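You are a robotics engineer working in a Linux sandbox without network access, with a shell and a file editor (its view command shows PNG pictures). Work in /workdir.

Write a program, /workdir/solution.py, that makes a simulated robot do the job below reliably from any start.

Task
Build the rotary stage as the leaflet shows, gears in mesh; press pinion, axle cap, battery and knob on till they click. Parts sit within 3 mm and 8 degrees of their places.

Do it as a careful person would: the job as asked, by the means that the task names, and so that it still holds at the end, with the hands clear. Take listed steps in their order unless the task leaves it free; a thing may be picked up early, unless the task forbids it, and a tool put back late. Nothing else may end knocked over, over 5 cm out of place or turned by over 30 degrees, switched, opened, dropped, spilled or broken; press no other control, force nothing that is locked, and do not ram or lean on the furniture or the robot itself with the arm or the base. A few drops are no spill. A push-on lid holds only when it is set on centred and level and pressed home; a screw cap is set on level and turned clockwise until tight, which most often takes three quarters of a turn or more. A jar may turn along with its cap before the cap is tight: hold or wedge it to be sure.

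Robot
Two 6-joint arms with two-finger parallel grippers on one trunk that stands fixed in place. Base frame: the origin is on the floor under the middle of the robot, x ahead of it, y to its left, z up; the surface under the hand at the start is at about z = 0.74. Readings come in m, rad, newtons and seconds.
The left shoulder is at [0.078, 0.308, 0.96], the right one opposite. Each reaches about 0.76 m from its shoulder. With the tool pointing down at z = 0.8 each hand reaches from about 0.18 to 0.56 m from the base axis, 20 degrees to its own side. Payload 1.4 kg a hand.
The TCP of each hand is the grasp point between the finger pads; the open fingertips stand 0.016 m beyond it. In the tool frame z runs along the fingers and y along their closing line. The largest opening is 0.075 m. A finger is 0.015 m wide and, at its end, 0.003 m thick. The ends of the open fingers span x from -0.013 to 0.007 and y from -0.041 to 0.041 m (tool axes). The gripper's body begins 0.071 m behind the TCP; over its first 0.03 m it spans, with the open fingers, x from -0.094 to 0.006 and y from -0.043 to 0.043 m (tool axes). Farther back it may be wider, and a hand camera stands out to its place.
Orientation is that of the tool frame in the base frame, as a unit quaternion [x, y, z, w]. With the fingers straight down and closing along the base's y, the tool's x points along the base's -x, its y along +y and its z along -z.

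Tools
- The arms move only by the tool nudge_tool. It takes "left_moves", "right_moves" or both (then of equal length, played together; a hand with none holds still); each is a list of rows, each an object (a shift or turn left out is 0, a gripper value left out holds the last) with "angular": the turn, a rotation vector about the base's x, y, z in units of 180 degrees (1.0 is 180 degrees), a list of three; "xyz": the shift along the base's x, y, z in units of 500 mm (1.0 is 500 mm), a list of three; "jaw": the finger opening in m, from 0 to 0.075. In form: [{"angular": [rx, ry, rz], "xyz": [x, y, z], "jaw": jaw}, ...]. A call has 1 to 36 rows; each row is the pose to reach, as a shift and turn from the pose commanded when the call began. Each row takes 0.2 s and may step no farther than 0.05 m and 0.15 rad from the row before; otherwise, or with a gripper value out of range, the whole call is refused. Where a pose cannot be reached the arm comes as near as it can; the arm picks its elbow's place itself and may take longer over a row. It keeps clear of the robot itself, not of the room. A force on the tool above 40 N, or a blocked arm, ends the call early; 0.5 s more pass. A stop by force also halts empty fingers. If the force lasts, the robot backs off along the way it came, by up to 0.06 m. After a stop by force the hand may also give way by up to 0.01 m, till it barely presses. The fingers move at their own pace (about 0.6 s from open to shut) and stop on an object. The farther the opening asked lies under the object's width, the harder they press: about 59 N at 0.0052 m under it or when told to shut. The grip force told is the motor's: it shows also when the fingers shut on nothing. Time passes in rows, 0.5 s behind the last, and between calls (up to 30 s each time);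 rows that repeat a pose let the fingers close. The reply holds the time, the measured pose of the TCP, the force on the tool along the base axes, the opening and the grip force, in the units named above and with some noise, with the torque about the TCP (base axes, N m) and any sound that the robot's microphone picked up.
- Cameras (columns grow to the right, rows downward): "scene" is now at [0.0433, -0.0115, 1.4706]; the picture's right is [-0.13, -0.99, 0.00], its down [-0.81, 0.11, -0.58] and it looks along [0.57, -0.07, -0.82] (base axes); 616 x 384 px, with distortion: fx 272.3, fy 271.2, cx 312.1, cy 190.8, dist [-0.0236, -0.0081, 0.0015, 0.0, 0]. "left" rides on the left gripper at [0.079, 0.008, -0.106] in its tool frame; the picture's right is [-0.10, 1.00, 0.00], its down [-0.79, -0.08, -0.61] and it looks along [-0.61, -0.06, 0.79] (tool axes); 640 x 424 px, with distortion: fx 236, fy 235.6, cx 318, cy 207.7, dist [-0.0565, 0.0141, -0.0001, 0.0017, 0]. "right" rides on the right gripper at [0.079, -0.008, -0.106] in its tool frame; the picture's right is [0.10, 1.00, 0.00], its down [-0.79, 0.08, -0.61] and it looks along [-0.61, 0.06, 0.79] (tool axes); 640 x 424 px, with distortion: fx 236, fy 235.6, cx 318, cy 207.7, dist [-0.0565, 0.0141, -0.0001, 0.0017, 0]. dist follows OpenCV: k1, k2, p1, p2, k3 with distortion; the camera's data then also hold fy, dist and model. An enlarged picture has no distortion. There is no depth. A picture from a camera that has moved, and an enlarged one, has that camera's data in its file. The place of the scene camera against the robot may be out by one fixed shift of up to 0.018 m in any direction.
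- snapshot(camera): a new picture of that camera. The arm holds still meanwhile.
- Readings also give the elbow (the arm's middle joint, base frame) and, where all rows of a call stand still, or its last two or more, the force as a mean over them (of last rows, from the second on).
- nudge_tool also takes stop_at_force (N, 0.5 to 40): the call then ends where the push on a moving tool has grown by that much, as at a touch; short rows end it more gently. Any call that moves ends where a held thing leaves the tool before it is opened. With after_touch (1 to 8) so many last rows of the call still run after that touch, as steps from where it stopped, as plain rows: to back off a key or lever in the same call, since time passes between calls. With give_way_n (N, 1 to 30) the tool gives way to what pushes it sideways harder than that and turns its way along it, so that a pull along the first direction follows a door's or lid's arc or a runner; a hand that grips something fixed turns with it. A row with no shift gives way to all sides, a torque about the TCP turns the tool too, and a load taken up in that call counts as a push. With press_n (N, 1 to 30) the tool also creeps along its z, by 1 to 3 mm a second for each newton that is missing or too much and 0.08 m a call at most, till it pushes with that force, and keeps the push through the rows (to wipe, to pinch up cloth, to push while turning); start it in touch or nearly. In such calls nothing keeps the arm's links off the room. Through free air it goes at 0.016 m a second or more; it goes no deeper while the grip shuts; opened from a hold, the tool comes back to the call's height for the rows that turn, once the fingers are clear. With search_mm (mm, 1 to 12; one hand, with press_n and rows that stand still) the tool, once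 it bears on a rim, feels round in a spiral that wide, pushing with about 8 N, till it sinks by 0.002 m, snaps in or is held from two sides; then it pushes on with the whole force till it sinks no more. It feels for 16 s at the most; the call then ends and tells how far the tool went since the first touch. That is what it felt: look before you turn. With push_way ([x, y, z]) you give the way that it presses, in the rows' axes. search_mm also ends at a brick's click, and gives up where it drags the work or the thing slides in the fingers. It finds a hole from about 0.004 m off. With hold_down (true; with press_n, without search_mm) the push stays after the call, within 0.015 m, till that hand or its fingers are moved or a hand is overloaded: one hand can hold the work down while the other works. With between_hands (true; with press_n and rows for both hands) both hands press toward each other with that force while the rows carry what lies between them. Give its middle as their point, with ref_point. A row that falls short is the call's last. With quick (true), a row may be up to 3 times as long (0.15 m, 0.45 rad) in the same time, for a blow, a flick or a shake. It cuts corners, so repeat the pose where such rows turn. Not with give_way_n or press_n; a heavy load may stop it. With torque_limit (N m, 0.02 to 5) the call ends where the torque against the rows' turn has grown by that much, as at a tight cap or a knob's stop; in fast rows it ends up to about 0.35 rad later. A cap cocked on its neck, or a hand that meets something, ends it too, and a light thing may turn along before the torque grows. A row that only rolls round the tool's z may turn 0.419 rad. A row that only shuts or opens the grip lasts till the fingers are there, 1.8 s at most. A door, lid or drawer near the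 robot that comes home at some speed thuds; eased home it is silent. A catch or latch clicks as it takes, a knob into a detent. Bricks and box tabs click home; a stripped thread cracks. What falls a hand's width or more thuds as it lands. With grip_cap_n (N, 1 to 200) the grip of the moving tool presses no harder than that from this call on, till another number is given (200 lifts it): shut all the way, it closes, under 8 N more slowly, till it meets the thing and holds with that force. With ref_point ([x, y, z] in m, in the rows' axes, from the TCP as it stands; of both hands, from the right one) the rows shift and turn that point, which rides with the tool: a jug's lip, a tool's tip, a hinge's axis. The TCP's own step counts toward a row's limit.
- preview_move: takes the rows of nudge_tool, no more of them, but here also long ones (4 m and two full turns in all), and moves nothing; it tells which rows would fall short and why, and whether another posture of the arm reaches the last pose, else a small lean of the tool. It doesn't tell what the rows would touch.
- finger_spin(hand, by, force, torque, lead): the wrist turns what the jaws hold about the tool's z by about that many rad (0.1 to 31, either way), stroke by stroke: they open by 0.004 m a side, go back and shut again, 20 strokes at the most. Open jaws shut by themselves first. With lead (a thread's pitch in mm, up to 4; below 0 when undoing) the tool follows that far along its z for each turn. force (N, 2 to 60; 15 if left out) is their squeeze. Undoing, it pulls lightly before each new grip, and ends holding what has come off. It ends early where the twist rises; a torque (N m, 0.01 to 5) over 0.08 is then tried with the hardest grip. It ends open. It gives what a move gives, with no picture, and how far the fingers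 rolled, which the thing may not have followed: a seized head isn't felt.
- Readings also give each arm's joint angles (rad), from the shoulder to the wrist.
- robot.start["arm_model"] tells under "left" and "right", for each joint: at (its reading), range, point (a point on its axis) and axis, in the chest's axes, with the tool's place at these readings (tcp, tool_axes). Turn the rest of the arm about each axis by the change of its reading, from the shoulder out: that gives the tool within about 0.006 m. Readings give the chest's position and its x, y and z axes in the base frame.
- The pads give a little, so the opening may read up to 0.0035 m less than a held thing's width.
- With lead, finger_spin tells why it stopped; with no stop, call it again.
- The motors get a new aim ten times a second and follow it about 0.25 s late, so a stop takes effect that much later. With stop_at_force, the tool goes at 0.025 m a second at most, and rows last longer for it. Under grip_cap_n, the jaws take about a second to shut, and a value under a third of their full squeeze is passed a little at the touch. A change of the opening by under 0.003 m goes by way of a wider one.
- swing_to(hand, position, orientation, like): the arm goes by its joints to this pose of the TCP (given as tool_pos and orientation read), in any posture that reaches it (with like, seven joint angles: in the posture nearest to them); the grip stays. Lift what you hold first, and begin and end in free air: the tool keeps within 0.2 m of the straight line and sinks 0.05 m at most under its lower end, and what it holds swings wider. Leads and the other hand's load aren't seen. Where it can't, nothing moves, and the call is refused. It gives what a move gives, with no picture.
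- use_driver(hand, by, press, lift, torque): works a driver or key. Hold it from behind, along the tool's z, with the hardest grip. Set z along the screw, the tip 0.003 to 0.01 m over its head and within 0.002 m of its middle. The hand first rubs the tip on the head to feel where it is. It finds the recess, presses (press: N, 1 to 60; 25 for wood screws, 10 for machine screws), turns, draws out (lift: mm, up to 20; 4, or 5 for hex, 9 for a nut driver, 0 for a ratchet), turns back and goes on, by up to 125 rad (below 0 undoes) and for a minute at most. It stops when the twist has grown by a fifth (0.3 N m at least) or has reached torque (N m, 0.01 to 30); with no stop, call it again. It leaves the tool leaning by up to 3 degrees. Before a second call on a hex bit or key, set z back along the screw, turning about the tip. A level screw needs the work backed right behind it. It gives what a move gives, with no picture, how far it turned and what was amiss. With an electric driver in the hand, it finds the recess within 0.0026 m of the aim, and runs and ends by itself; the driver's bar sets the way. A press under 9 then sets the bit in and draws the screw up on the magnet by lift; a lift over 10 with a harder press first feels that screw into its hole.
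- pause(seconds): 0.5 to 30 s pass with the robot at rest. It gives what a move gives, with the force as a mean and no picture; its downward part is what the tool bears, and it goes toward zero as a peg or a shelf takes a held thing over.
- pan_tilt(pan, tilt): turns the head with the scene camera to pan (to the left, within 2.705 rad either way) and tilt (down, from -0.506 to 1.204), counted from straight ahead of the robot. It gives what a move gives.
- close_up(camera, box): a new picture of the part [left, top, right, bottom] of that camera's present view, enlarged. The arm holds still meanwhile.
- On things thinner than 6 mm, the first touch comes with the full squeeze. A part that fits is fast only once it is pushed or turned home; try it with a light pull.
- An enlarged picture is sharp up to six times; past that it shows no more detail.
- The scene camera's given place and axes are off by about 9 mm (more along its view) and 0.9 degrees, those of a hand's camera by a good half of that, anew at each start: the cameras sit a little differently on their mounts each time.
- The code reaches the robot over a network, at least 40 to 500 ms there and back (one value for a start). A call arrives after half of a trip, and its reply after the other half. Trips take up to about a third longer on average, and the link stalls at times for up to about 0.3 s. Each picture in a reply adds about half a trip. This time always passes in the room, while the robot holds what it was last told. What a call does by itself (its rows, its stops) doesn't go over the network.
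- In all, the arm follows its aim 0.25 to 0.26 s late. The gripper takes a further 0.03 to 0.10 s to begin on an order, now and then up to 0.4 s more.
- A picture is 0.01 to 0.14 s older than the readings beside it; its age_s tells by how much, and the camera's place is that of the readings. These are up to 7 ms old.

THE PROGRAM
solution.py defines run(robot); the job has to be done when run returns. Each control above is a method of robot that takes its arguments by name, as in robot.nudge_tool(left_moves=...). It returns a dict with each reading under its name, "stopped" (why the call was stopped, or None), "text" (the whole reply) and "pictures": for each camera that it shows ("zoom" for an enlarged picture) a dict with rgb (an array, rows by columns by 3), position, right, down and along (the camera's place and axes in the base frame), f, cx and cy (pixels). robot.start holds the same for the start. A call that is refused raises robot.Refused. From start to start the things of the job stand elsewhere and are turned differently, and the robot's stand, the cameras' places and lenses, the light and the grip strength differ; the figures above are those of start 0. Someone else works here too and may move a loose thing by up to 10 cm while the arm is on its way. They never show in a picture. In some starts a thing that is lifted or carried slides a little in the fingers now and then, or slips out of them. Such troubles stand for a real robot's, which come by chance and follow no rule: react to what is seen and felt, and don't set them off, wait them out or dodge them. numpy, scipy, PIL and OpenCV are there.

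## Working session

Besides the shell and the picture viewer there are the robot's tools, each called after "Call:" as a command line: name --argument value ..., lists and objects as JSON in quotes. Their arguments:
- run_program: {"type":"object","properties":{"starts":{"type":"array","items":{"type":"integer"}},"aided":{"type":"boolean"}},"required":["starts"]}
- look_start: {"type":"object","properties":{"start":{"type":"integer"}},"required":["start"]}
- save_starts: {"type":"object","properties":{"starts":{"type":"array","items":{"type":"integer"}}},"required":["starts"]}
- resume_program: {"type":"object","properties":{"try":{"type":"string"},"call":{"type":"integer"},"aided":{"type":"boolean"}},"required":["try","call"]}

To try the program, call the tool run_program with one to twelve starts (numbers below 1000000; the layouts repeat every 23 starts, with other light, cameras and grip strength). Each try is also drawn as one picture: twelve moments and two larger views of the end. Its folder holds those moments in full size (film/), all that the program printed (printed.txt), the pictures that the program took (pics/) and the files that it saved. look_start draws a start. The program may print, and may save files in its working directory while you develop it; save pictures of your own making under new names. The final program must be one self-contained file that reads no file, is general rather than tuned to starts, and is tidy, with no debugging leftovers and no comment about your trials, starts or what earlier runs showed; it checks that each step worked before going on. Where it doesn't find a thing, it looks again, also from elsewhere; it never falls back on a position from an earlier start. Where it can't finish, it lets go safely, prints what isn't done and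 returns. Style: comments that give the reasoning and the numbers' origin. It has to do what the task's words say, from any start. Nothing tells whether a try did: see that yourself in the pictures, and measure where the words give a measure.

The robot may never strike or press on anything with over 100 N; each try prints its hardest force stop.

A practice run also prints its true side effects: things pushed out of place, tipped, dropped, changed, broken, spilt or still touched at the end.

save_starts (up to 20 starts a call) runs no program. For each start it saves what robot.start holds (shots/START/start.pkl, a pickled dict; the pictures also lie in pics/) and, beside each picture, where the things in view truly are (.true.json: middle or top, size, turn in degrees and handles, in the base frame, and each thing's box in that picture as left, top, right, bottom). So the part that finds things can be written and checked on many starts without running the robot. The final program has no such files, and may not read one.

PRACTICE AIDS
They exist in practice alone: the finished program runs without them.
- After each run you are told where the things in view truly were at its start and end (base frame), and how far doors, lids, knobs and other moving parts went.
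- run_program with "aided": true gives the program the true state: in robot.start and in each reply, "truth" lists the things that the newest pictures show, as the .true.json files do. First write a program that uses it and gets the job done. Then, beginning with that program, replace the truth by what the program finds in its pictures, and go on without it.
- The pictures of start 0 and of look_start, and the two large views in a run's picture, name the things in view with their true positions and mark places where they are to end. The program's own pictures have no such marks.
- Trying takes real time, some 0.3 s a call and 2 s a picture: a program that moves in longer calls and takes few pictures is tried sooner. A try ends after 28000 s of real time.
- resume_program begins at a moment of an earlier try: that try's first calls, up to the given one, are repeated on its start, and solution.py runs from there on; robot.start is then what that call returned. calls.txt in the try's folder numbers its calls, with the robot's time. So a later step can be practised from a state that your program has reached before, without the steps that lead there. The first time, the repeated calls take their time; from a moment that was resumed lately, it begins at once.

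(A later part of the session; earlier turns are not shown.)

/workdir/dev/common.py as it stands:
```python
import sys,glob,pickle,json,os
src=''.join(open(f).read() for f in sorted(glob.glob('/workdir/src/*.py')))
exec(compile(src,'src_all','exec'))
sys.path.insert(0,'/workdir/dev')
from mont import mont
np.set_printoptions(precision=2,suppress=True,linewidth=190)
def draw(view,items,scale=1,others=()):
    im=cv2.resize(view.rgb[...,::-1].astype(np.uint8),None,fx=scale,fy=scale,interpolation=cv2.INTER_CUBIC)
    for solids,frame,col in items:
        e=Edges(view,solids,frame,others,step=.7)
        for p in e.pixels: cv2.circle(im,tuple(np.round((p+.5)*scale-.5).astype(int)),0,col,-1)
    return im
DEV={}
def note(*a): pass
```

Call:
run_program --starts '[108,110,100]' --aided true

```text
start 108: the program ran to its end; ended at 179 s after 98 calls; force stops 0; side effects: none; picture: runs/041_start108/film.png
truly, at the start (base frame, m): roller post middle [0.362, 0.188, 0.764], turned -1.0 degrees; roller post middle [0.371, 0.259, 0.764], turned -26.0 degrees; roller post middle [0.449, 0.51, 0.764], turned -85.0 degrees; brass bush middle [0.478, 0.435, 0.752], turned -91.0 degrees; gear motor middle [0.531, -0.011, 0.756], turned -73.0 degrees; yellow idler gear middle [0.669, 0.114, 0.745], turned -23.0 degrees; blue drive gear middle [0.63, -0.026, 0.752], turned -174.0 degrees; stage platter middle [0.607, 0.369, 0.759], turned -83.0 degrees; red pinion middle [0.444, -0.174, 0.749], turned -97.0 degrees; axle cap middle [0.391, -0.15, 0.746], turned 135.0 degrees; stage battery middle [0.451, -0.029, 0.752], turned 126.0 degrees; speed knob middle [0.589, -0.172, 0.748], turned -104.0 degrees; stage base middle [0.518, 0.145, 0.767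], turned -90.0 degrees; beech test block middle [0.413, -0.595, 0.757], turned -85.0 degrees; platter rest middle [0.607, 0.369, 0.75], turned -93.0 degrees; bouillon box middle [0.513, -0.595, 0.756], turned -96.0 degrees
truly, at the end (base frame, m): roller post middle [0.362, 0.188, 0.764], turned -1.0 degrees; roller post middle [0.371, 0.259, 0.764], turned -26.0 degrees; roller post middle [0.449, 0.51, 0.764], turned -85.0 degrees; brass bush middle [0.518, 0.145, 0.764], turned 175.0 degrees; gear motor middle [0.516, 0.083, 0.768], turned -90.0 degrees; yellow idler gear middle [0.669, 0.114, 0.745], turned -23.0 degrees; blue drive gear middle [0.63, -0.026, 0.752], turned -174.0 degrees; stage platter middle [0.607, 0.369, 0.759], turned -83.0 degrees; red pinion middle [0.444, -0.174, 0.749], turned -97.0 degrees; axle cap middle [0.391, -0.15, 0.746], turned 135.0 degrees; stage battery middle [0.451, -0.029, 0.752], turned 126.0 degrees; speed knob middle [0.589, -0.172, 0.748], turned -104.0 degrees; beech test block middle [0.413, -0.595, 0.757], turned -85.0 degrees; bouillon box middle [0.513, -0.595, 0.756], turned -96.0 degrees; brown carton left bottom flap middle [0.423, -0.795, 0.748], turned to 0.0 degrees (shut 90.0, open 0.0); brown carton front bottom flap middle [0.419, -0.83, 0.742], turned to 0.0 degrees (shut 90.0, open 0.0)
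truly, parts that move: brown carton left bottom flap turns from 90 (shut) to 0 (open) degrees: 0 at the start, 0 to 0 on the way, 0 at the end; brown carton front bottom flap turns from 90 (shut) to 0 (open) degrees: 0 at the start, 0 to 0 on the way, 0 at the end
done

start 110: the program ran to its end; ended at 151 s after 95 calls; force stops 0; side effects: none; picture: runs/041_start110/film.png
truly, at the start (base frame, m): roller post middle [0.475, 0.123, 0.764], turned -78.0 degrees; roller post middle [0.46, 0.049, 0.764], turned 103.0 degrees; roller post middle [0.47, -0.065, 0.764], turned 112.0 degrees; brass bush middle [0.483, 0.195, 0.752], turned -76.0 degrees; gear motor middle [0.572, -0.361, 0.756], turned -82.0 degrees; yellow idler gear middle [0.726, -0.358, 0.745], turned 172.0 degrees; blue drive gear middle [0.721, -0.223, 0.752], turned -180.0 degrees; stage platter middle [0.673, 0.17, 0.759], turned -80.0 degrees; red pinion middle [0.645, -0.413, 0.749], turned -140.0 degrees; axle cap middle [0.525, -0.264, 0.746], turned -165.0 degrees; stage battery middle [0.5, -0.343, 0.752], turned 12.0 degrees; speed knob middle [0.464, -0.235, 0.748], turned 26.0 degrees; stage base middle [0.618, -0.055, 0.767], turned -90.0 degrees; platter rest middle [0.673, 0.17, 0.75], turned -90.0 degrees
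truly, at the end (base frame, m): roller post middle [0.475, 0.123, 0.764], turned -78.0 degrees; roller post middle [0.46, 0.049, 0.764], turned 103.0 degrees; roller post middle [0.47, -0.065, 0.764], turned 112.0 degrees; brass bush middle [0.618, -0.055, 0.764], turned -105.0 degrees; gear motor middle [0.616, -0.117, 0.768], turned -90.0 degrees; yellow idler gear middle [0.726, -0.358, 0.745], turned 172.0 degrees; blue drive gear middle [0.721, -0.223, 0.752], turned -180.0 degrees; stage platter middle [0.673, 0.17, 0.759], turned -80.0 degrees; red pinion middle [0.645, -0.413, 0.749], turned -140.0 degrees; axle cap middle [0.525, -0.264, 0.746], turned -165.0 degrees; stage battery middle [0.5, -0.343, 0.752], turned 12.0 degrees; speed knob middle [0.464, -0.235, 0.748], turned 26.0 degrees; beech test block middle [0.513, -0.795, 0.757], turned -85.0 degrees
done

start 100: the program ran to its end; ended at 266 s after 150 calls; force stops 0; side effects: none; picture: runs/041_start100/film.png
truly, at the start (base frame, m): roller post middle [0.335, 0.257, 0.764], turned -108.0 degrees; roller post middle [0.377, 0.455, 0.764], turned 177.0 degrees; roller post middle [0.408, 0.503, 0.764], turned 124.0 degrees; brass bush middle [0.31, 0.105, 0.752], turned 176.0 degrees; gear motor middle [0.625, 0.141, 0.756], turned 179.0 degrees; yellow idler gear middle [0.467, -0.028, 0.745], turned 171.0 degrees; blue drive gear middle [0.638, -0.171, 0.752], turned -161.0 degrees; stage platter middle [0.537, 0.464, 0.759], turned -101.0 degrees; red pinion middle [0.378, -0.05, 0.749], turned 121.0 degrees; axle cap middle [0.318, -0.168, 0.746], turned 23.0 degrees; stage battery middle [0.533, -0.079, 0.752], turned -90.0 degrees; speed knob middle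 [0.308, 0.164, 0.748], turned 113.0 degrees; stage base middle [0.468, 0.195, 0.767], turned -90.0 degrees
truly, at the end (base frame, m): roller post middle [0.335, 0.257, 0.764], turned -108.0 degrees; roller post middle [0.377, 0.455, 0.764], turned 177.0 degrees; roller post middle [0.408, 0.503, 0.764], turned 124.0 degrees; brass bush middle [0.468, 0.195, 0.764], turned 70.0 degrees; gear motor middle [0.466, 0.133, 0.768], turned 89.0 degrees; yellow idler gear middle [0.467, -0.028, 0.745], turned 171.0 degrees; blue drive gear middle [0.638, -0.171, 0.752], turned -161.0 degrees; stage platter middle [0.537, 0.464, 0.759], turned -101.0 degrees; red pinion middle [0.378, -0.05, 0.749], turned 121.0 degrees; axle cap middle [0.318, -0.168, 0.746], turned 23.0 degrees; stage battery middle [0.533, -0.079, 0.752], turned -90.0 degrees; speed knob middle [0.308, 0.164, 0.748], turned 113.0 degrees; beech test block middle [0.363, -0.545, 0.757], turned -85.0 degrees; bouillon box middle [0.463, -0.545, 0.756], turned -96.0 degrees; brown carton left bottom flap middle [0.373, -0.745, 0.748], turned to 0.0 degrees (shut 90.0, open 0.0); brown carton front bottom flap middle [0.369, -0.78, 0.742], turned to 0.0 degrees (shut 90.0, open 0.0)
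truly, parts that move: brown carton left wall turns from 90 (shut) to 0 (open) degrees: 2 at the start, 2 to 2 on the way, 2 at the end; brown carton left bottom flap turns from 90 (shut) to 0 (open) degrees: 0 at the start, 0 to 0 on the way, 0 at the end; brown carton front bottom flap turns from 90 (shut) to 0 (open) degrees: 0 at the start, 0 to 0 on the way, 0 at the end
the left arm falls short of the motor; looking again
done
```

```bash
cd /workdir && cp dev/clean_039.py solution.py; for s in 108 110 100; do echo == $s; grep -v 'truth-est\|  at \|survey [^m]\|bush\|taught' runs/041_start$s/notes.txt | cut -c1-150 | tail -n +2 | head -32; done
```

```text
== 108
[8]   survey motor [156.1  13.5 -11.9] yaw 17 lean 0
[39]   miss [ 0.1  0.7 -0.6] push 1.4
[40]   gripped 15.8 51.3
[44]   load 0.99 slid [ 0.5 -0.1  0.7] turn [-0.1  0.5 -0. ] views 1
[72] motor left tilt 38 width 36 cost 1.0 goal [62.5 -2.2  0. ] lean 0 angles [-38.1  67.3  39.1  53.7  29.7  50.7]
[75]   locate motor 0.89 moved [-1.8  2.9  2.4] yaw 17.8 lean 1
[77]   locate motor 0.89 moved [-0.9  0.3  0.3] yaw 17.8 lean 1
[79]   locate motor 0.97 moved [ 0.6 -0.6  0. ] yaw 17.9 lean 1
[79]   miss [-1.1  0.3 -0.2] push 1.2
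[80]   gripped 35.0 50.9
[83]   load 0.97 slid [ 0.4 -0.2 -0.2] turn [ 0.1 -0.8 -0.1] views 1
[91]    !! nudge_tool stopped in row 4 (left hand): the force on the tool changed by as much as was asked; the commanded pose now lies on the row's li
[95]   inspect motor 0.80 173.0 [-0.2  0.1  0.3] [ 0.8  0.  -0.1]
[95] STEP DONE motor
== 110
[8]   survey motor [306.1 -46.6 -11.7] yaw 8 lean 0
[37]   miss [-0.5  0.4  1.3] push 0.8
[38]   gripped 16.7 37.9
[41]   load 0.97 slid [-0.5  0.   0.7] turn [ 0.2 -0.3 -0.1] views 1
[65] motor right tilt 27 width 36 cost 0.7 goal [62.5 -2.2  0. ] lean 0 angles [-7.6 48.2 72.2 29.9  6.3 16.3]
[67]   locate motor 0.86 moved [ 0.9 -2.1 -1.6] yaw 8.3 lean 1
[69]   locate motor 0.94 moved [-0.3  0.4  0.2] yaw 8.4 lean 1
[71]   locate motor 0.89 moved [ 0.7  0.3 -0.1] yaw 7.9 lean 1
[71]   miss [-0.7 -1.1  0.4] push 0.6
[72]   gripped 35.0 55.3
[75]   load 0.96 slid [ 0.2 -0.1  0.2] turn [ 0.3  0.4 -0.1] views 1
[92]   inspect motor 0.89 195.0 [-0.   0.5  0.3] [ 0.9 -0.1 -0.5]
[92] STEP DONE motor
== 100
[8]   survey motor [ 54.3 157.1 -11.8] yaw -91 lean 0
[38]   miss [-0.5  0.4  1.8] push 1.1
[39]   gripped 16.4 32.3
[43]   load 0.98 slid [ 0.  -0.1 -0.2] turn [0.4 0.2 0. ] views 1
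[73] motor left tilt 27 width 26 cost 3.2 goal [ 195. -165.  -12.] lean 0 angles [-18.5  66.9  36.5  47.4   9.4  11. ]
[76]   locate motor 0.91 moved [-2.1  1.5  3.5] yaw 89.3 lean 0
[78]   locate motor 0.86 moved [-0.5  0.3  0.7] yaw 89.9 lean 1
[80]   locate motor 0.90 moved [ 0.5  1.4 -2.2] yaw 89.0 lean 1
[80]   miss [-0.2 -0.3 -5.1] push 1.6
[82]   locate motor 0.92 moved [ 0.1 -0.   0.2] yaw 88.9 lean 1
[82]   miss [-0.6 -0.3  0.9] push 1.5
[83]   gripped 25.0 49.3
[87]   load 0.97 slid [ 0.3 -0.  -1.5] turn [ 0.2  0.2 -0.2] views 1
[100]   survey motor [ 188.1 -163.   -12. ] yaw 0 lean 0
[100] motor left tilt 27 width 36 cost 0.5 goal [62.5 -2.2  0. ] lean 0 angles [-57.8  31.  103.   27.3  24.6  50.5]
[103]   locate motor 0.96 moved [2.8 2.2 4.3] yaw 0.6 lean 1
[104]    !! nudge_tool left hand out of reach, approached as far as the arm can: row 2 (row 2: the arm would meet the robot's body; short by 0.009 m a
[105]   locate motor 0.95 moved [-0.4  0.6 -0. ] yaw 0.5 lean 1
[106]    !! nudge_tool left hand out of reach, approached as far as the arm can: row 2 (row 2: the arm would meet the robot's body; short by 0.007 m a
[107]   locate motor 0.95 moved [-0.  -0.1  0.1] yaw 0.5 lean 1
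[107]   miss [  0.2  -0.6 -31.9] push 1.1
[108]    !! nudge_tool left hand out of reach, approached as far as the arm can: row 2 (row 2: the arm would meet the robot's body; short by 0.006 m a
[109]   locate motor 0.97 moved [0.  0.2 0.3] yaw 0.5 lean 1
[109]   miss [  0.3   0.9 -30.6] push -0.3
[110]    !! nudge_tool left hand out of reach, approached as far as the arm can: row 2 (row 2: the arm would meet the robot's body; short by 0.008 m a
[111]   locate motor 0.96 moved [ 0.2 -0.4 -0.1] yaw 0.4 lean 1
[111]   miss [  0.3   0.9 -31.1] push 0.1
[111] TROUBLE the left arm falls short of the motor left hand out of reach, approached as far as the arm can: row 2 (row 2: the arm would meet the rob
[119]    postures [(0.41, 146), (0.54, 0), (0.58, 91), (0.38, 90), (0.57, 146), (0.74, 136)]
[120]    postures [(0.4, 146), (0.99, 0), (0.76, 89), (0.62, 89), (0.59, 146), (0.75, 133)]
[120] motor left tilt 0 width 26 cost 0.6 goal [62.5 -2.2  0. ] lean 0 angles [-56.3  44.2  79.1  53.5   2.2 -37.8]
[124]    postures [(0.9, 1), (0.87, 1), (0.5, 90), (0.62, 90), (0.71, 145), (0.38, 135)]
```

```bash
cd /workdir && cmp solution.py dev/clean_039.py && echo same_as_clean && cmp solution.py runs/040_start122/solution.py && echo same_as_run040; wc -l solution.py; grep -n -E "open\(|pickle|imwrite|truth|np\.save|np\.load" solution.py; sed -n 1,60p solution.py; cat /tmp/e39.txt | head -20; cat dev/ends.py
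```

```text
same_as_clean
same_as_run040
2113 solution.py
"""Builds the rotary stage, part by part in the leaflet's order.

Each part has a model of its edges, which is fitted to the pictures. The arms' readings are some
millimetres and degrees off, while the seats leave about half a millimetre. So everything is measured
against the stage's base, which shows in the same pictures as the parts.

For each step the head finds all loose parts anew, and a planner chooses hand and grip; a part that is
out of reach or has toppled is first pushed nearer or set upright. The hand's camera steers the fingers
to the part, measures how it sits in them, and lines it up over its seat. The part is then lowered by
feel, pressed till it clicks if it has a catch, let go, and checked on its seat in one more picture.
When anything goes wrong, what is held is put down and the step begins again with a new look.
"""

import copy
import itertools
import math
import re

import cv2
import numpy as np
from scipy.spatial import ConvexHull
from scipy.spatial.transform import Rotation

# Lengths are in mm and angles in degrees, except where they go to or come from the robot.
# A pose is a 4 x 4 matrix that takes a body's own coordinates to those of its parent frame.

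UP = np.array([0.0, 0.0, 1.0])


def pose(shift=(0, 0, 0), turn=None):
    result = np.eye(4)
    result[:3, 3] = shift
    if turn is not None:
        result[:3, :3] = turn
    return result


def spin(vector):
    """The turn that a rotation vector (degrees) stands for."""
    return cv2.Rodrigues(np.radians(np.asarray(vector, float)))[0]


def spin_of(turn):
    return np.degrees(Rotation.from_matrix(turn[:3, :3]).as_rotvec())


def upright(x, y, z, yaw=0.0):
    return pose((x, y, z), spin((0, 0, yaw)))


def raised(frame, by):
    return pose(UP * by) @ frame


def inverse(frame):
    return pose(-frame[:3, :3].T @ frame[:3, 3], frame[:3, :3].T)


def carry(frame, points):
    return np.asarray(points, float) @ frame[:3, :3].T + frame[:3, 3]
100 468 195 -90;538 188 776;416 148 776;444 261 776;468 195 764;466 132 768 90;495 148 781 150;468 195 788 -120;468 195 799 -90;466 132 785 -54;495 148 792;394 223 764 -89;389 116 767
101 468 -55 -90;538 -60 776;444 10 776;416 -102 776;468 -54 764;466 -118 768 90;495 -102 781 120;468 -55 788 120;469 -54 799 -90;466 -118 785 18;495 -102 792;394 -27 764 90;389 -134 767
102 539 -122 -135;585 -176 776;569 -59 776;470 -119 776;;494 -165 768 45;526 -175 781 -165;540 -123 788 0;540 -123 799 -135;494 -165 785 -27;;507 -50 764 -135;428 -122 767
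103 518 45 -90;588 39 776;494 111 776;466 -2 776;518 45 764;516 -17 768 90;545 -2 781 -59;518 45 788 -75;518 46 799 -90;516 -17 785 -162;545 -2 792;444 73 764 -90;439 -34 767
104 476 45 -45;412 74 776;473 -25 776;530 89 776;476 44 764;519 -2 768 -45;529 31 781 165;476 45 788 -31;476 44 799 135;519 -2 785 -46;528 30 792;404 12 764 -45;476 -67 767
105 405 115 -45;341 145 776;401 46 776;458 160 776;;448 70 768 -45;458 101 781 -103;405 115 788 166;404 115 799 -45;448 70 785 63;458 101 792;333 83 764 -44;405 4 767
106 468 95 -90;416 48 776;538 88 776;444 160 776;468 95 764;465 32 768 -90;495 48 781 30;468 95 788 90;468 95 799 -90;465 32 785 18;495 48 792;394 123 764 -90;389 16 767
107 418 245 -90;394 311 776;366 198 776;488 239 776;418 245 764;416 183 768 90;445 198 781 30;418 245 788 45;418 245 799 -90;416 183 785 -163;;344 273 764 90;339 166 767
108 518 145 -90;466 98 776;588 139 776;494 211 776;518 145 764;516 83 768 -90;545 98 781 30;518 146 788 -165;518 145 799 -90;516 83 785 -162;545 98 792;444 173 764 90;439 66 767
109 468 -5 -90;444 61 776;416 -52 776;538 -11 776;468 -5 764;466 -68 768 90;495 -52 781 57;468 -5 788 60;468 -4 799 -90;466 -68 785 -90;495 -52 792;394 23 764 90;389 -84 767
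110 618 -55 -90;594 10 776;688 -61 776;566 -102 776;618 -55 764;616 -118 768 -90;646 -102 781 -179;618 -55 788 166;619 -56 799 -90;616 -118 785 -127;645 -102 792;544 -27 764 90;539 -134 767
111 468 -55 -90;444 11 776;416 -102 776;538 -61 776;468 -55 764;466 -118 768 90;495 -102 781 150;468 -55 788 90;469 -55 799 -91;466 -118 785 18;495 -102 792;394 -27 764 90;389 -134 767
"""measures reported end poses (mm, deg) against the seats; None = not in view"""
from common import *
ORDER='post post post bush motor idler gear platter pinion cap battery knob'.split()
Z=dict(post=776,bush=764,motor=768,idler=781,gear=788,platter=799,pinion=785,cap=792,battery=764,knob=767)
def check(line):
    head,*rest=[x.split() for x in line.split(';')];s,bx,by,byaw=map(float,head);W=inverse(upright(bx,by,0,byaw));worst=(0,'');turn=0;yaw={};miss=[]
    for n,r in zip(ORDER,rest):
        if not r: miss.append(n);continue
        p=carry(W,[float(r[0]),float(r[1]),float(r[2])]);d=min(math.hypot(*(p-seat[:3,3])[:2],p[2]-Z[n]) for m,seat in STEPS if m==n);worst=max(worst,(d,n))
        if len(r)>3:
            yaw[n]=wrap(float(r[3])-byaw,KINDS[n].period)
            if KINDS[n].period==180: turn=max(turn,abs(yaw[n]))
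    yaw.setdefault('pinion',np.nan);mesh=[wrap(yaw[a]/KINDS[a].period+yaw[b]/KINDS[b].period,1) for a,b in (('pinion','idler'),('idler','gear'))]
    print(int(s),f'worst {worst[0]:.1f} mm ({worst[1]}) turn {turn:.0f} gears off',[round(yaw[k],1) for k in('pinion','idler','gear')],'mesh (pitches)',np.round(mesh,2),'hidden',miss)
for line in open(sys.argv[1]):
    if line.strip(): check(line)
```

Call:
run_program --starts '[123,124,125,126,127,128,129,130,131,132]'

```text
start 123: the program ran to its end; ended at 877 s after 466 calls; force stops 0; side effects: none; picture: runs/042_start123/film.png
truly, at the start (base frame, m): roller post middle [0.335, 0.257, 0.764], turned -108.0 degrees; roller post middle [0.377, 0.456, 0.764], turned 177.0 degrees; roller post middle [0.408, 0.503, 0.764], turned 124.0 degrees; brass bush middle [0.31, 0.105, 0.752], turned 176.0 degrees; gear motor middle [0.625, 0.141, 0.756], turned 179.0 degrees; yellow idler gear middle [0.467, -0.028, 0.745], turned 171.0 degrees; blue drive gear middle [0.638, -0.17, 0.752], turned -161.0 degrees; stage platter middle [0.537, 0.465, 0.759], turned -101.0 degrees; red pinion middle [0.378, -0.05, 0.749], turned 121.0 degrees; axle cap middle [0.318, -0.168, 0.746], turned 23.0 degrees; stage battery middle [0.533, -0.079, 0.752], turned -90.0 degrees; speed knob middle [0.308, 0.165, 0.748], turned 113.0 degrees; stage base middle [0.468, 0.195, 0.767], turned -90.0 degrees
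truly, at the end (base frame, m): roller post middle [0.538, 0.19, 0.776], turned -40.0 degrees; roller post middle [0.444, 0.261, 0.776], turned 97.0 degrees; roller post middle [0.416, 0.148, 0.776], turned 24.0 degrees; brass bush middle [0.468, 0.195, 0.764], turned 70.0 degrees; gear motor middle [0.466, 0.133, 0.768], turned 90.0 degrees; yellow idler gear middle [0.495, 0.148, 0.781], turned 149.0 degrees; blue drive gear middle [0.468, 0.195, 0.788], turned -118.0 degrees; stage platter middle [0.469, 0.195, 0.799], turned -91.0 degrees; red pinion middle [0.466, 0.133, 0.785], turned -54.0 degrees; axle cap middle [0.495, 0.148, 0.792], turned 34.0 degrees; stage battery middle [0.394, 0.223, 0.764], turned -90.0 degrees; speed knob middle [0.389, 0.116, 0.767], turned 14.0 degrees; beech test block middle [0.363, -0.545, 0.757], turned -85.0 degrees; bouillon box middle [0.463, -0.545, 0.756], turned -96.0 degrees; brown carton left bottom flap middle [0.373, -0.745, 0.748], turned to 0.0 degrees (shut 90.0, open 0.0); brown carton front bottom flap middle [0.369, -0.78, 0.742], turned to 0.0 degrees (shut 90.0, open 0.0)
truly, parts that move: brown carton left bottom flap turns from 90 (shut) to 0 (open) degrees: 0 at the start, 0 to 0 on the way, 0 at the end; brown carton front bottom flap turns from 90 (shut) to 0 (open) degrees: 0 at the start, 0 to 0 on the way, 0 at the end
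the left arm was stopped on its way: stopped in row 17 (left hand): the held thing left the tool; the commanded pose is now the measured one; looking again
The rotary stage is built.

start 124: the program ran to its end; ended at 673 s after 433 calls; force stops 0; side effects: none; picture: runs/042_start124/film.png
truly, at the start (base frame, m): roller post middle [0.283, -0.113, 0.764], turned -118.0 degrees; roller post middle [0.338, 0.327, 0.764], turned -143.0 degrees; roller post middle [0.582, -0.201, 0.764], turned 73.0 degrees; brass bush middle [0.345, 0.257, 0.752], turned -150.0 degrees; gear motor middle [0.413, -0.216, 0.756], turned 98.0 degrees; yellow idler gear middle [0.346, -0.292, 0.745], turned 116.0 degrees; blue drive gear middle [0.64, -0.292, 0.752], turned 174.0 degrees; stage platter middle [0.529, 0.219, 0.759], turned -102.0 degrees; red pinion middle [0.517, -0.204, 0.749], turned 64.0 degrees; axle cap middle [0.382, 0.131, 0.746], turned -28.0 degrees; stage battery middle [0.327, -0.384, 0.752], turned -57.0 degrees; speed knob middle [0.462, -0.275, 0.748], turned 119.0 degrees; platter rest middle [0.529, 0.219, 0.75], turned -112.0 degrees; stage base middle [0.468, -0.055, 0.767], turned -90.0 degrees
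truly, at the end (base frame, m): roller post middle [0.538, -0.061, 0.776], turned 162.0 degrees; roller post middle [0.445, 0.011, 0.776], turned -123.0 degrees; roller post middle [0.416, -0.102, 0.776], turned -126.0 degrees; brass bush middle [0.468, -0.055, 0.764], turned -105.0 degrees; gear motor middle [0.466, -0.118, 0.768], turned 90.0 degrees; yellow idler gear middle [0.495, -0.102, 0.781], turned -151.0 degrees; blue drive gear middle [0.468, -0.055, 0.788], turned 121.0 degrees; stage platter middle [0.468, -0.054, 0.799], turned -90.0 degrees; red pinion middle [0.466, -0.118, 0.785], turned 18.0 degrees; axle cap middle [0.495, -0.102, 0.792], turned 82.0 degrees; stage battery middle [0.394, -0.027, 0.764], turned 90.0 degrees; speed knob middle [0.389, -0.134, 0.767], turned -21.0 degrees; beech test block middle [0.363, -0.795, 0.757], turned -85.0 degrees; bouillon box middle [0.463, -0.795, 0.756], turned -96.0 degrees
The rotary stage is built.

start 125: the program ran to its end; ended at 814 s after 438 calls; force stops 0; side effects: none; picture: runs/042_start125/film.png
truly, at the start (base frame, m): roller post middle [0.497, 0.069, 0.764], turned -47.0 degrees; roller post middle [0.593, 0.077, 0.764], turned 13.0 degrees; roller post middle [0.69, 0.203, 0.764], turned -129.0 degrees; brass bush middle [0.634, 0.185, 0.752], turned -118.0 degrees; gear motor middle [0.223, -0.328, 0.756], turned -138.0 degrees; yellow idler gear middle [0.355, -0.205, 0.745], turned 168.0 degrees; blue drive gear middle [0.55, -0.392, 0.752], turned -24.0 degrees; stage platter middle [0.751, 0.025, 0.759], turned -126.0 degrees; red pinion middle [0.453, 0.003, 0.749], turned -86.0 degrees; axle cap middle [0.302, -0.233, 0.746], turned -122.0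 degrees; stage battery middle [0.342, -0.449, 0.752], turned -141.0 degrees; speed knob middle [0.428, -0.24, 0.748], turned -93.0 degrees; stage base middle [0.539, -0.122, 0.767], turned -135.0 degrees
truly, at the end (base frame, m): roller post middle [0.585, -0.176, 0.776], turned -67.0 degrees; roller post middle [0.57, -0.059, 0.776], turned 44.0 degrees; roller post middle [0.47, -0.119, 0.776], turned 151.0 degrees; gear motor middle [0.494, -0.165, 0.768], turned 45.0 degrees; yellow idler gear middle [0.526, -0.174, 0.781], turned -165.0 degrees; blue drive gear middle [0.54, -0.123, 0.788], turned 15.0 degrees; stage platter middle [0.54, -0.123, 0.799], turned -135.0 degrees; red pinion middle [0.494, -0.165, 0.785], turned -27.0 degrees; stage battery middle [0.507, -0.05, 0.764], turned -135.0 degrees; speed knob middle [0.428, -0.122, 0.767], turned 117.0 degrees; gelatin box middle [0.087, -0.716, 0.755], turned -127.0 degrees; bouillon box middle [0.013, -0.642, 0.756], turned -141.0 degrees; beech test block middle [-0.058, -0.571, 0.757], turned -130.0 degrees
the right camera doesn't show the battery where it was; looking again
The rotary stage is built.

start 126: the program ran to its end; ended at 879 s after 447 calls; force stops 0; side effects: none; picture: runs/042_start126/film.png
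truly, at the start (base frame, m): roller post middle [0.495, 0.443, 0.764], turned -73.0 degrees; roller post middle [0.439, 0.219, 0.764], turned 170.0 degrees; roller post middle [0.373, 0.38, 0.764], turned -164.0 degrees; brass bush middle [0.376, -0.061, 0.752], turned -83.0 degrees; gear motor middle [0.432, -0.128, 0.756], turned 42.0 degrees; yellow idler gear middle [0.438, -0.356, 0.745], turned -19.0 degrees; blue drive gear middle [0.66, -0.149, 0.752], turned -95.0 degrees; stage platter middle [0.586, 0.28, 0.759], turned -95.0 degrees; red pinion middle [0.374, -0.19, 0.749], turned -100.0 degrees; axle cap middle [0.563, -0.173, 0.746], turned -74.0 degrees; stage battery middle [0.638, -0.239, 0.752], turned 163.0 degrees; speed knob middle [0.381, -0.269, 0.748], turned -33.0 degrees; stage base middle [0.518, 0.045, 0.767], turned -90.0 degrees; platter rest middle [0.586, 0.28, 0.75], turned -105.0 degrees
truly, at the end (base frame, m): roller post middle [0.588, 0.039, 0.776], turned 166.0 degrees; roller post middle [0.466, -0.002, 0.776], turned 19.0 degrees; roller post middle [0.494, 0.11, 0.776], turned -114.0 degrees; brass bush middle [0.518, 0.045, 0.764], turned 105.0 degrees; gear motor middle [0.516, -0.018, 0.768], turned 90.0 degrees; yellow idler gear middle [0.546, -0.002, 0.781], turned 121.0 degrees; blue drive gear middle [0.518, 0.045, 0.788], turned -76.0 degrees; stage platter middle [0.518, 0.046, 0.799], turned -90.0 degrees; red pinion middle [0.516, -0.018, 0.785], turned -162.0 degrees; axle cap middle [0.545, -0.002, 0.792], turned -124.0 degrees; stage battery middle [0.444, 0.073, 0.764], turned -90.0 degrees; speed knob middle [0.439, -0.034, 0.767], turned -84.0 degrees; beech test block middle [0.413, -0.695, 0.757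], turned -85.0 degrees; bouillon box middle [0.513, -0.695, 0.756], turned -96.0 degrees
The rotary stage is built.

start 127: the program ran to its end; ended at 798 s after 441 calls; force stops 0; side effects: none; picture: runs/042_start127/film.png
truly, at the start (base frame, m): roller post middle [0.313, 0.013, 0.764], turned -169.0 degrees; roller post middle [0.259, 0.094, 0.764], turned 124.0 degrees; roller post middle [0.341, -0.024, 0.764], turned 58.0 degrees; brass bush middle [0.491, 0.22, 0.752], turned 81.0 degrees; gear motor middle [0.604, -0.089, 0.756], turned -99.0 degrees; yellow idler gear middle [0.713, -0.204, 0.745], turned 106.0 degrees; blue drive gear middle [0.714, -0.007, 0.752], turned 10.0 degrees; stage platter middle [0.346, 0.259, 0.759], turned -36.0 degrees; red pinion middle [0.51, -0.173, 0.749], turned 17.0 degrees; axle cap middle [0.402, -0.101, 0.746], turned 24.0 degrees; stage battery middle [0.575, -0.273, 0.752], turned -22.0 degrees; speed knob middle [0.542, -0.12, 0.748], turned 83.0 degrees; platter rest middle [0.346, 0.259, 0.75], turned -46.0 degrees; stage base middle [0.476, 0.045, 0.767], turned -45.0 degrees; rotary stage leaflet middle [0.77, 0.228, 0.873], turned -51.0 degrees
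truly, at the end (base frame, m): roller post middle [0.472, -0.026, 0.776], turned 101.0 degrees; roller post middle [0.53, 0.089, 0.776], turned -116.0 degrees; roller post middle [0.412, 0.074, 0.776], turned 7.0 degrees; brass bush middle [0.476, 0.044, 0.764], turned 110.0 degrees; gear motor middle [0.518, -0.001, 0.768], turned -45.0 degrees; yellow idler gear middle [0.529, 0.031, 0.781], turned 165.0 degrees; blue drive gear middle [0.476, 0.044, 0.788], turned -45.0 degrees; stage platter middle [0.477, 0.044, 0.799], turned 135.0 degrees; red pinion middle [0.518, -0.001, 0.785], turned -45.0 degrees; axle cap middle [0.528, 0.031, 0.792], turned 74.0 degrees; stage battery middle [0.404, 0.012, 0.764], turned -45.0 degrees; speed knob middle [0.476, -0.067, 0.767], turned 121.0 degrees; platter rest middle [0.346, 0.259, 0.75], turned -45.0 degrees
The rotary stage is built.

start 128: the program ran to its end; ended at 711 s after 426 calls; force stops 0; side effects: none; picture: runs/042_start128/film.png
truly, at the start (base frame, m): roller post middle [0.264, 0.052, 0.764], turned 78.0 degrees; roller post middle [0.307, -0.02, 0.764], turned -12.0 degrees; roller post middle [0.24, 0.476, 0.764], turned -130.0 degrees; brass bush middle [0.482, 0.24, 0.752], turned -106.0 degrees; gear motor middle [0.245, 0.157, 0.756], turned 160.0 degrees; yellow idler gear middle [0.491, -0.031, 0.745], turned 166.0 degrees; blue drive gear middle [0.586, -0.185, 0.752], turned 115.0 degrees; stage platter middle [0.291, 0.325, 0.759], turned -35.0 degrees; red pinion middle [0.7, -0.069, 0.749], turned 36.0 degrees; axle cap middle [0.383, -0.051, 0.746], turned 69.0 degrees; stage battery middle [0.566, 0.02, 0.752], turned -83.0 degrees; speed knob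 middle [0.553, -0.058, 0.748], turned 19.0 degrees; stage base middle [0.405, 0.115, 0.767], turned -45.0 degrees; platter rest middle [0.291, 0.325, 0.75], turned -45.0 degrees; rotary stage leaflet middle [0.587, 0.409, 0.873], turned -38.0 degrees
truly, at the end (base frame, m): roller post middle [0.341, 0.145, 0.776], turned 159.0 degrees; roller post middle [0.402, 0.046, 0.776], turned -123.0 degrees; roller post middle [0.458, 0.161, 0.776], turned 109.0 degrees; brass bush middle [0.405, 0.115, 0.764], turned 133.0 degrees; gear motor middle [0.448, 0.07, 0.768], turned -45.0 degrees; yellow idler gear middle [0.458, 0.101, 0.781], turned -106.0 degrees; blue drive gear middle [0.405, 0.115, 0.788], turned 150.0 degrees; stage platter middle [0.406, 0.116, 0.799], turned -45.0 degrees; red pinion middle [0.448, 0.07, 0.785], turned 63.0 degrees; axle cap middle [0.458, 0.101, 0.792], turned -32.0 degrees; stage battery middle [0.333, 0.083, 0.764], turned -45.0 degrees; speed knob middle [0.405, 0.004, 0.767], turned 68.0 degrees; platter rest middle [0.29, 0.325, 0.75], turned -44.0 degrees; rotary stage leaflet middle [0.587, 0.409, 0.873], turned -38.0 degrees
The rotary stage is built.

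start 129: the program ran to its end; ended at 675 s after 416 calls; force stops 0; side effects: none; picture: runs/042_start129/film.png
truly, at the start (base frame, m): roller post middle [0.322, 0.37, 0.764], turned -105.0 degrees; roller post middle [0.397, 0.504, 0.764], turned -53.0 degrees; roller post middle [0.293, 0.207, 0.764], turned 1.0 degrees; brass bush middle [0.603, 0.189, 0.752], turned 155.0 degrees; gear motor middle [0.358, -0.283, 0.756], turned -90.0 degrees; yellow idler gear middle [0.705, -0.252, 0.745], turned 30.0 degrees; blue drive gear middle [0.523, -0.093, 0.752], turned 145.0 degrees; stage platter middle [0.443, 0.359, 0.759], turned -95.0 degrees; red pinion middle [0.563, -0.214, 0.749], turned -8.0 degrees; axle cap middle [0.51, -0.218, 0.746], turned 46.0 degrees; stage battery middle [0.348, -0.144, 0.752], turned -175.0 degrees; speed knob middle [0.401, -0.043, 0.748], turned 91.0 degrees; beech test block middle [0.363, -0.645, 0.757], turned -85.0 degrees; stage base middle [0.468, 0.095, 0.767], turned -90.0 degrees; bouillon box middle [0.463, -0.645, 0.756], turned -96.0 degrees; platter rest middle [0.443, 0.359, 0.75], turned -105.0 degrees
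truly, at the end (base frame, m): roller post middle [0.444, 0.161, 0.776], turned 165.0 degrees; roller post middle [0.538, 0.089, 0.776], turned 38.0 degrees; roller post middle [0.416, 0.048, 0.776], turned -109.0 degrees; brass bush middle [0.468, 0.095, 0.764], turned -13.0 degrees; gear motor middle [0.465, 0.033, 0.768], turned -90.0 degrees; yellow idler gear middle [0.495, 0.048, 0.781], turned 30.0 degrees; blue drive gear middle [0.468, 0.095, 0.788], turned -120.0 degrees; stage platter middle [0.468, 0.095, 0.799], turned -90.0 degrees; red pinion middle [0.465, 0.033, 0.785], turned 18.0 degrees; axle cap middle [0.495, 0.048, 0.792], turned 146.0 degrees; stage battery middle [0.394, 0.123, 0.764], turned -90.0 degrees; speed knob middle [0.389, 0.016, 0.767], turned -29.0 degrees; beech test block middle [0.363, -0.645, 0.757], turned -85.0 degrees; bouillon box middle [0.463, -0.645, 0.756], turned -96.0 degrees; platter rest middle [0.443, 0.358, 0.75], turned -105.0 degrees; brown carton left bottom flap middle [0.373, -0.845, 0.748], turned to 0.0 degrees (shut 90.0, open 0.0)
truly, parts that move: brown carton left bottom flap turns from 90 (shut) to 0 (open) degrees: 0 at the start, 0 to 0 on the way, 0 at the end
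The rotary stage is built.

start 130: the program ran to its end; ended at 855 s after 433 calls; force stops 0; side effects: none; picture: runs/042_start130/film.png
truly, at the start (base frame, m): roller post middle [0.256, 0.546, 0.764], turned 14.0 degrees; roller post middle [0.359, 0.518, 0.764], turned 150.0 degrees; roller post middle [0.278, 0.271, 0.764], turned 81.0 degrees; brass bush middle [0.305, 0.566, 0.752], turned 161.0 degrees; gear motor middle [0.602, 0.344, 0.756], turned 116.0 degrees; yellow idler gear middle [0.3, 0.045, 0.745], turned -86.0 degrees; blue drive gear middle [0.445, -0.123, 0.752], turned 91.0 degrees; stage platter middle [0.506, 0.496, 0.759], turned -69.0 degrees; red pinion middle [0.432, 0.008, 0.749], turned -144.0 degrees; axle cap middle [0.639, 0.005, 0.746], turned -54.0 degrees; stage battery middle [0.596, 0.162, 0.752], turned 67.0 degrees; speed knob middle [0.331, 0.404, 0.748], turned -37.0 degrees; stage base middle [0.418, 0.245, 0.767], turned -90.0 degrees; platter rest middle [0.506, 0.496, 0.75], turned -79.0 degrees
truly, at the end (base frame, m): roller post middle [0.487, 0.239, 0.776], turned -77.0 degrees; roller post middle [0.394, 0.31, 0.776], turned 80.0 degrees; roller post middle [0.366, 0.199, 0.776], turned 31.0 degrees; brass bush middle [0.418, 0.245, 0.764], turned 70.0 degrees; gear motor middle [0.415, 0.182, 0.768], turned 90.0 degrees; yellow idler gear middle [0.445, 0.198, 0.781], turned -92.0 degrees; blue drive gear middle [0.418, 0.245, 0.788], turned 46.0 degrees; stage platter middle [0.419, 0.246, 0.799], turned -90.0 degrees; red pinion middle [0.415, 0.182, 0.785], turned -163.0 degrees; axle cap middle [0.445, 0.198, 0.792], turned -53.0 degrees; stage battery middle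 [0.344, 0.273, 0.764], turned 90.0 degrees; speed knob middle [0.339, 0.166, 0.767], turned -128.0 degrees; beech test block middle [0.313, -0.495, 0.757], turned -85.0 degrees; bouillon box middle [0.413, -0.495, 0.756], turned -96.0 degrees; brown carton left bottom flap middle [0.323, -0.695, 0.748], turned to 0.0 degrees (shut 90.0, open 0.0); brown carton front bottom flap middle [0.319, -0.73, 0.742], turned to 0.0 degrees (shut 90.0, open 0.0)
truly, parts that move: brown carton left bottom flap turns from 90 (shut) to 0 (open) degrees: 0 at the start, 0 to 0 on the way, 0 at the end; brown carton front bottom flap turns from 90 (shut) to 0 (open) degrees: 0 at the start, 0 to 0 on the way, 0 at the end; brown carton left top flap turns from 90 (shut) to 0 (open) degrees: 0 at the start, 0 to 0 on the way, 0 at the end; brown carton left wall turns from 90 (shut) to 0 (open) degrees: 2 at the start, 2 to 2 on the way, 2 at the end
The rotary stage is built.

start 131: the program ran to its end; ended at 775 s after 444 calls; force stops 0; side effects: none; picture: runs/042_start131/film.png
truly, at the start (base frame, m): roller post middle [0.362, 0.188, 0.764], turned -1.0 degrees; roller post middle [0.371, 0.259, 0.764], turned -26.0 degrees; roller post middle [0.449, 0.51, 0.764], turned -85.0 degrees; brass bush middle [0.478, 0.435, 0.752], turned -91.0 degrees; gear motor middle [0.531, -0.011, 0.756], turned -73.0 degrees; yellow idler gear middle [0.669, 0.114, 0.745], turned -23.0 degrees; blue drive gear middle [0.63, -0.026, 0.752], turned -174.0 degrees; stage platter middle [0.607, 0.369, 0.759], turned -83.0 degrees; red pinion middle [0.444, -0.174, 0.749], turned -97.0 degrees; axle cap middle [0.391, -0.15, 0.746], turned 135.0 degrees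; stage battery middle [0.451, -0.029, 0.752], turned 126.0 degrees; speed knob middle [0.589, -0.172, 0.748], turned -104.0 degrees; beech test block middle [0.413, -0.595, 0.757], turned -85.0 degrees; stage base middle [0.518, 0.145, 0.767], turned -90.0 degrees; bouillon box middle [0.513, -0.595, 0.756], turned -96.0 degrees; platter rest middle [0.607, 0.369, 0.75], turned -93.0 degrees
truly, at the end (base frame, m): roller post middle [0.466, 0.099, 0.776], turned 159.0 degrees; roller post middle [0.494, 0.211, 0.776], turned -66.0 degrees; roller post middle [0.588, 0.139, 0.776], turned -25.0 degrees; brass bush middle [0.518, 0.146, 0.764], turned 82.0 degrees; gear motor middle [0.515, 0.083, 0.768], turned -90.0 degrees; yellow idler gear middle [0.545, 0.098, 0.781], turned 26.0 degrees; blue drive gear middle [0.518, 0.145, 0.788], turned -148.0 degrees; stage platter middle [0.518, 0.146, 0.799], turned -90.0 degrees; red pinion middle [0.515, 0.083, 0.785], turned 18.0 degrees; axle cap middle [0.545, 0.098, 0.792], turned 127.0 degrees; stage battery middle [0.444, 0.173, 0.764], turned 90.0 degrees; speed knob middle [0.439, 0.066, 0.767], turned -82.0 degrees; beech test block middle [0.413, -0.595, 0.757], turned -85.0 degrees; bouillon box middle [0.513, -0.595, 0.756], turned -96.0 degrees; brown carton left bottom flap middle [0.423, -0.795, 0.748], turned to 0.0 degrees (shut 90.0, open 0.0); brown carton front bottom flap middle [0.419, -0.83, 0.742], turned to 0.0 degrees (shut 90.0, open 0.0)
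truly, parts that move: brown carton left bottom flap turns from 90 (shut) to 0 (open) degrees: 0 at the start, 0 to 0 on the way, 0 at the end; brown carton front bottom flap turns from 90 (shut) to 0 (open) degrees: 0 at the start, 0 to 0 on the way, 0 at the end; brown carton left wall turns from 90 (shut) to 0 (open) degrees: 2 at the start, 2 to 2 on the way, 2 at the end
The rotary stage is built.

start 132: the program ran to its end; ended at 638 s after 410 calls; force stops 0; side effects: none; picture: runs/042_start132/film.png
truly, at the start (base frame, m): roller post middle [0.365, 0.332, 0.764], turned 106.0 degrees; roller post middle [0.615, 0.071, 0.764], turned -88.0 degrees; roller post middle [0.359, 0.205, 0.764], turned 99.0 degrees; brass bush middle [0.595, 0.124, 0.752], turned 168.0 degrees; gear motor middle [0.318, -0.121, 0.756], turned -55.0 degrees; yellow idler gear middle [0.635, -0.032, 0.745], turned 93.0 degrees; blue drive gear middle [0.605, -0.242, 0.752], turned 84.0 degrees; stage platter middle [0.553, 0.258, 0.759], turned -75.0 degrees; red pinion middle [0.502, -0.192, 0.749], turned 176.0 degrees; axle cap middle [0.342, 0.137, 0.746], turned 47.0 degrees; stage battery middle [0.403, -0.358, 0.752], turned -30.0 degrees; speed knob middle [0.452, -0.274, 0.748], turned 128.0 degrees; stage base middle [0.468, -0.005, 0.767], turned -90.0 degrees; platter rest middle [0.553, 0.258, 0.75], turned -85.0 degrees
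truly, at the end (base frame, m): roller post middle [0.444, 0.06, 0.776], turned 135.0 degrees; roller post middle [0.416, -0.052, 0.776], turned -128.0 degrees; roller post middle [0.538, -0.011, 0.776], turned -170.0 degrees; brass bush middle [0.468, -0.005, 0.764], turned 97.0 degrees; gear motor middle [0.466, -0.067, 0.768], turned -90.0 degrees; yellow idler gear middle [0.496, -0.052, 0.781], turned 59.0 degrees; blue drive gear middle [0.468, -0.004, 0.788], turned 60.0 degrees; stage platter middle [0.468, -0.004, 0.799], turned -90.0 degrees; red pinion middle [0.466, -0.067, 0.785], turned -90.0 degrees; axle cap middle [0.495, -0.052, 0.792], turned 19.0 degrees; stage battery middle [0.394, 0.023, 0.764], turned 90.0 degrees; speed knob middle [0.389, -0.084, 0.767], turned 37.0 degrees; beech test block middle [0.363, -0.745, 0.757], turned -85.0 degrees; bouillon box middle [0.463, -0.745, 0.756], turned -96.0 degrees
The rotary stage is built.
```

```bash
cd /workdir && cat > /tmp/e42.txt <<'E'
123 468 195 -90;538 190 776;444 261 776;416 148 776;468 195 764;466 133 768 90;495 148 781 149;468 195 788 -118;469 195 799 -91;466 133 785 -54;495 148 792;394 223 764 -90;389 116 767
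124 468 -55 -90;538 -61 776;445 11 776;416 -102 776;468 -55 764;466 -118 768 90;495 -102 781 -151;468 -55 788 121;468 -54 799 -90;466 -118 785 18;495 -102 792;394 -27 764 90;389 -134 767
125 539 -122 -135;585 -176 776;570 -59 776;470 -119 776;;494 -165 768 45;526 -174 781 -165;540 -123 788 15;540 -123 799 -135;494 -165 785 -27;;507 -50 764 -135;428 -122 767
126 518 45 -90;588 39 776;466 -2 776;494 110 776;518 45 764;516 -18 768 90;546 -2 781 121;518 45 788 -76;518 46 799 -90;516 -18 785 -162;545 -2 792;444 73 764 -90;439 -34 767
127 476 45 -45;472 -26 776;530 89 776;412 74 776;476 44 764;518 -1 768 -45;529 31 781 165;476 44 788 -45;477 44 799 135;518 -1 785 -45;528 31 792;404 12 764 -45;476 -67 767
128 405 115 -45;341 145 776;402 46 776;458 161 776;405 115 764;448 70 768 -45;458 101 781 -106;405 115 788 150;406 116 799 -45;448 70 785 63;458 101 792;333 83 764 -45;405 4 767
129 468 95 -90;444 161 776;538 89 776;416 48 776;468 95 764;465 33 768 -90;495 48 781 30;468 95 788 -120;468 95 799 -90;465 33 785 18;495 48 792;394 123 764 -90;389 16 767
130 418 245 -90;487 239 776;394 310 776;366 199 776;418 245 764;415 182 768 90;445 198 781 -92;418 245 788 46;419 246 799 -90;415 182 785 -163;445 198 792;344 273 764 90;339 166 767
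131 518 145 -90;466 99 776;494 211 776;588 139 776;518 146 764;515 83 768 -90;545 98 781 26;518 145 788 -148;518 146 799 -90;515 83 785 18;545 98 792;444 173 764 90;439 66 767
132 468 -5 -90;444 60 776;416 -52 776;538 -11 776;468 -5 764;466 -67 768 -90;496 -52 781 59;468 -4 788 60;468 -4 799 -90;466 -67 785 -90;495 -52 792;394 23 764 90;389 -84 767
E
cd dev && python ends.py /tmp/e42.txt; cd ..; cat dev/t45.py; for s in 123 125; do echo == $s; cat runs/042_start$s/printed.txt; ls runs/042_start$s/pics | wc -l; done; grep -n -i "left the tool" runs/042_start123/calls.txt | cut -c1-300; head -5 runs/042_start123/calls.txt | cut -c1-250
```

```text
123 worst 1.1 mm (post) turn 1 gears off [0.0, -1.0, 2.0] mesh (pitches) [-0.03  0.1 ] hidden []
124 worst 1.0 mm (platter) turn 0 gears off [0.0, -1.0, 1.0] mesh (pitches) [-0.03  0.03] hidden []
125 worst 1.5 mm (post) turn 0 gears off [0.0, 0.0, 0.0] mesh (pitches) [0. 0.] hidden ['bush', 'cap']
126 worst 1.0 mm (platter) turn 0 gears off [0.0, 1.0, -1.0] mesh (pitches) [ 0.03 -0.03] hidden []
127 worst 1.4 mm (platter) turn 0 gears off [0.0, 0.0, 0.0] mesh (pitches) [0. 0.] hidden []
128 worst 1.4 mm (platter) turn 0 gears off [0.0, -1.0, 0.0] mesh (pitches) [-0.03 -0.03] hidden []
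129 worst 1.0 mm (pinion) turn 0 gears off [0.0, 0.0, 0.0] mesh (pitches) [0. 0.] hidden []
130 worst 1.4 mm (platter) turn 0 gears off [-1.0, -2.0, 1.0] mesh (pitches) [-0.09  0.  ] hidden []
131 worst 1.0 mm (platter) turn 0 gears off [0.0, -4.0, 2.0] mesh (pitches) [-0.13  0.  ] hidden []
132 worst 1.0 mm (platter) turn 0 gears off [0.0, -1.0, 0.0] mesh (pitches) [-0.03 -0.03] hidden []
"""the head's picture of the stage at the last survey before the platter"""
from common import *
ims=[]
for run in sys.argv[1:]:
    fs=sorted(glob.glob(f'/workdir/runs/{run}/pics/*zoom.png'),key=lambda f:int(os.path.basename(f).split('_')[0]))
    J=[json.load(open(f[:-4]+'.json')) for f in fs];head=[j['position'][2]>1.3 for j in J]
    k=sorted(i for i in range(1,len(fs)-5) if all(head[i:i+5]) and not head[i-1])[-2]
    im=cv2.imread(fs[k]);cv2.putText(im,run,(8,28),0,.9,(0,0,255),2);ims.append(im)
mont(ims,'/workdir/pics/m.png',2,800)
== 123
the left arm was stopped on its way: stopped in row 17 (left hand): the held thing left the tool; the commanded pose is now the measured one; looking again
The rotary stage is built.
448
== 125
the right camera doesn't show the battery where it was; looking again
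The rotary stage is built.
420
1 4.3 s nudge_tool
2 9.0 s nudge_tool
3 9.9 s nudge_tool
4 10.2 s close_up
5 10.8 s close_up
```

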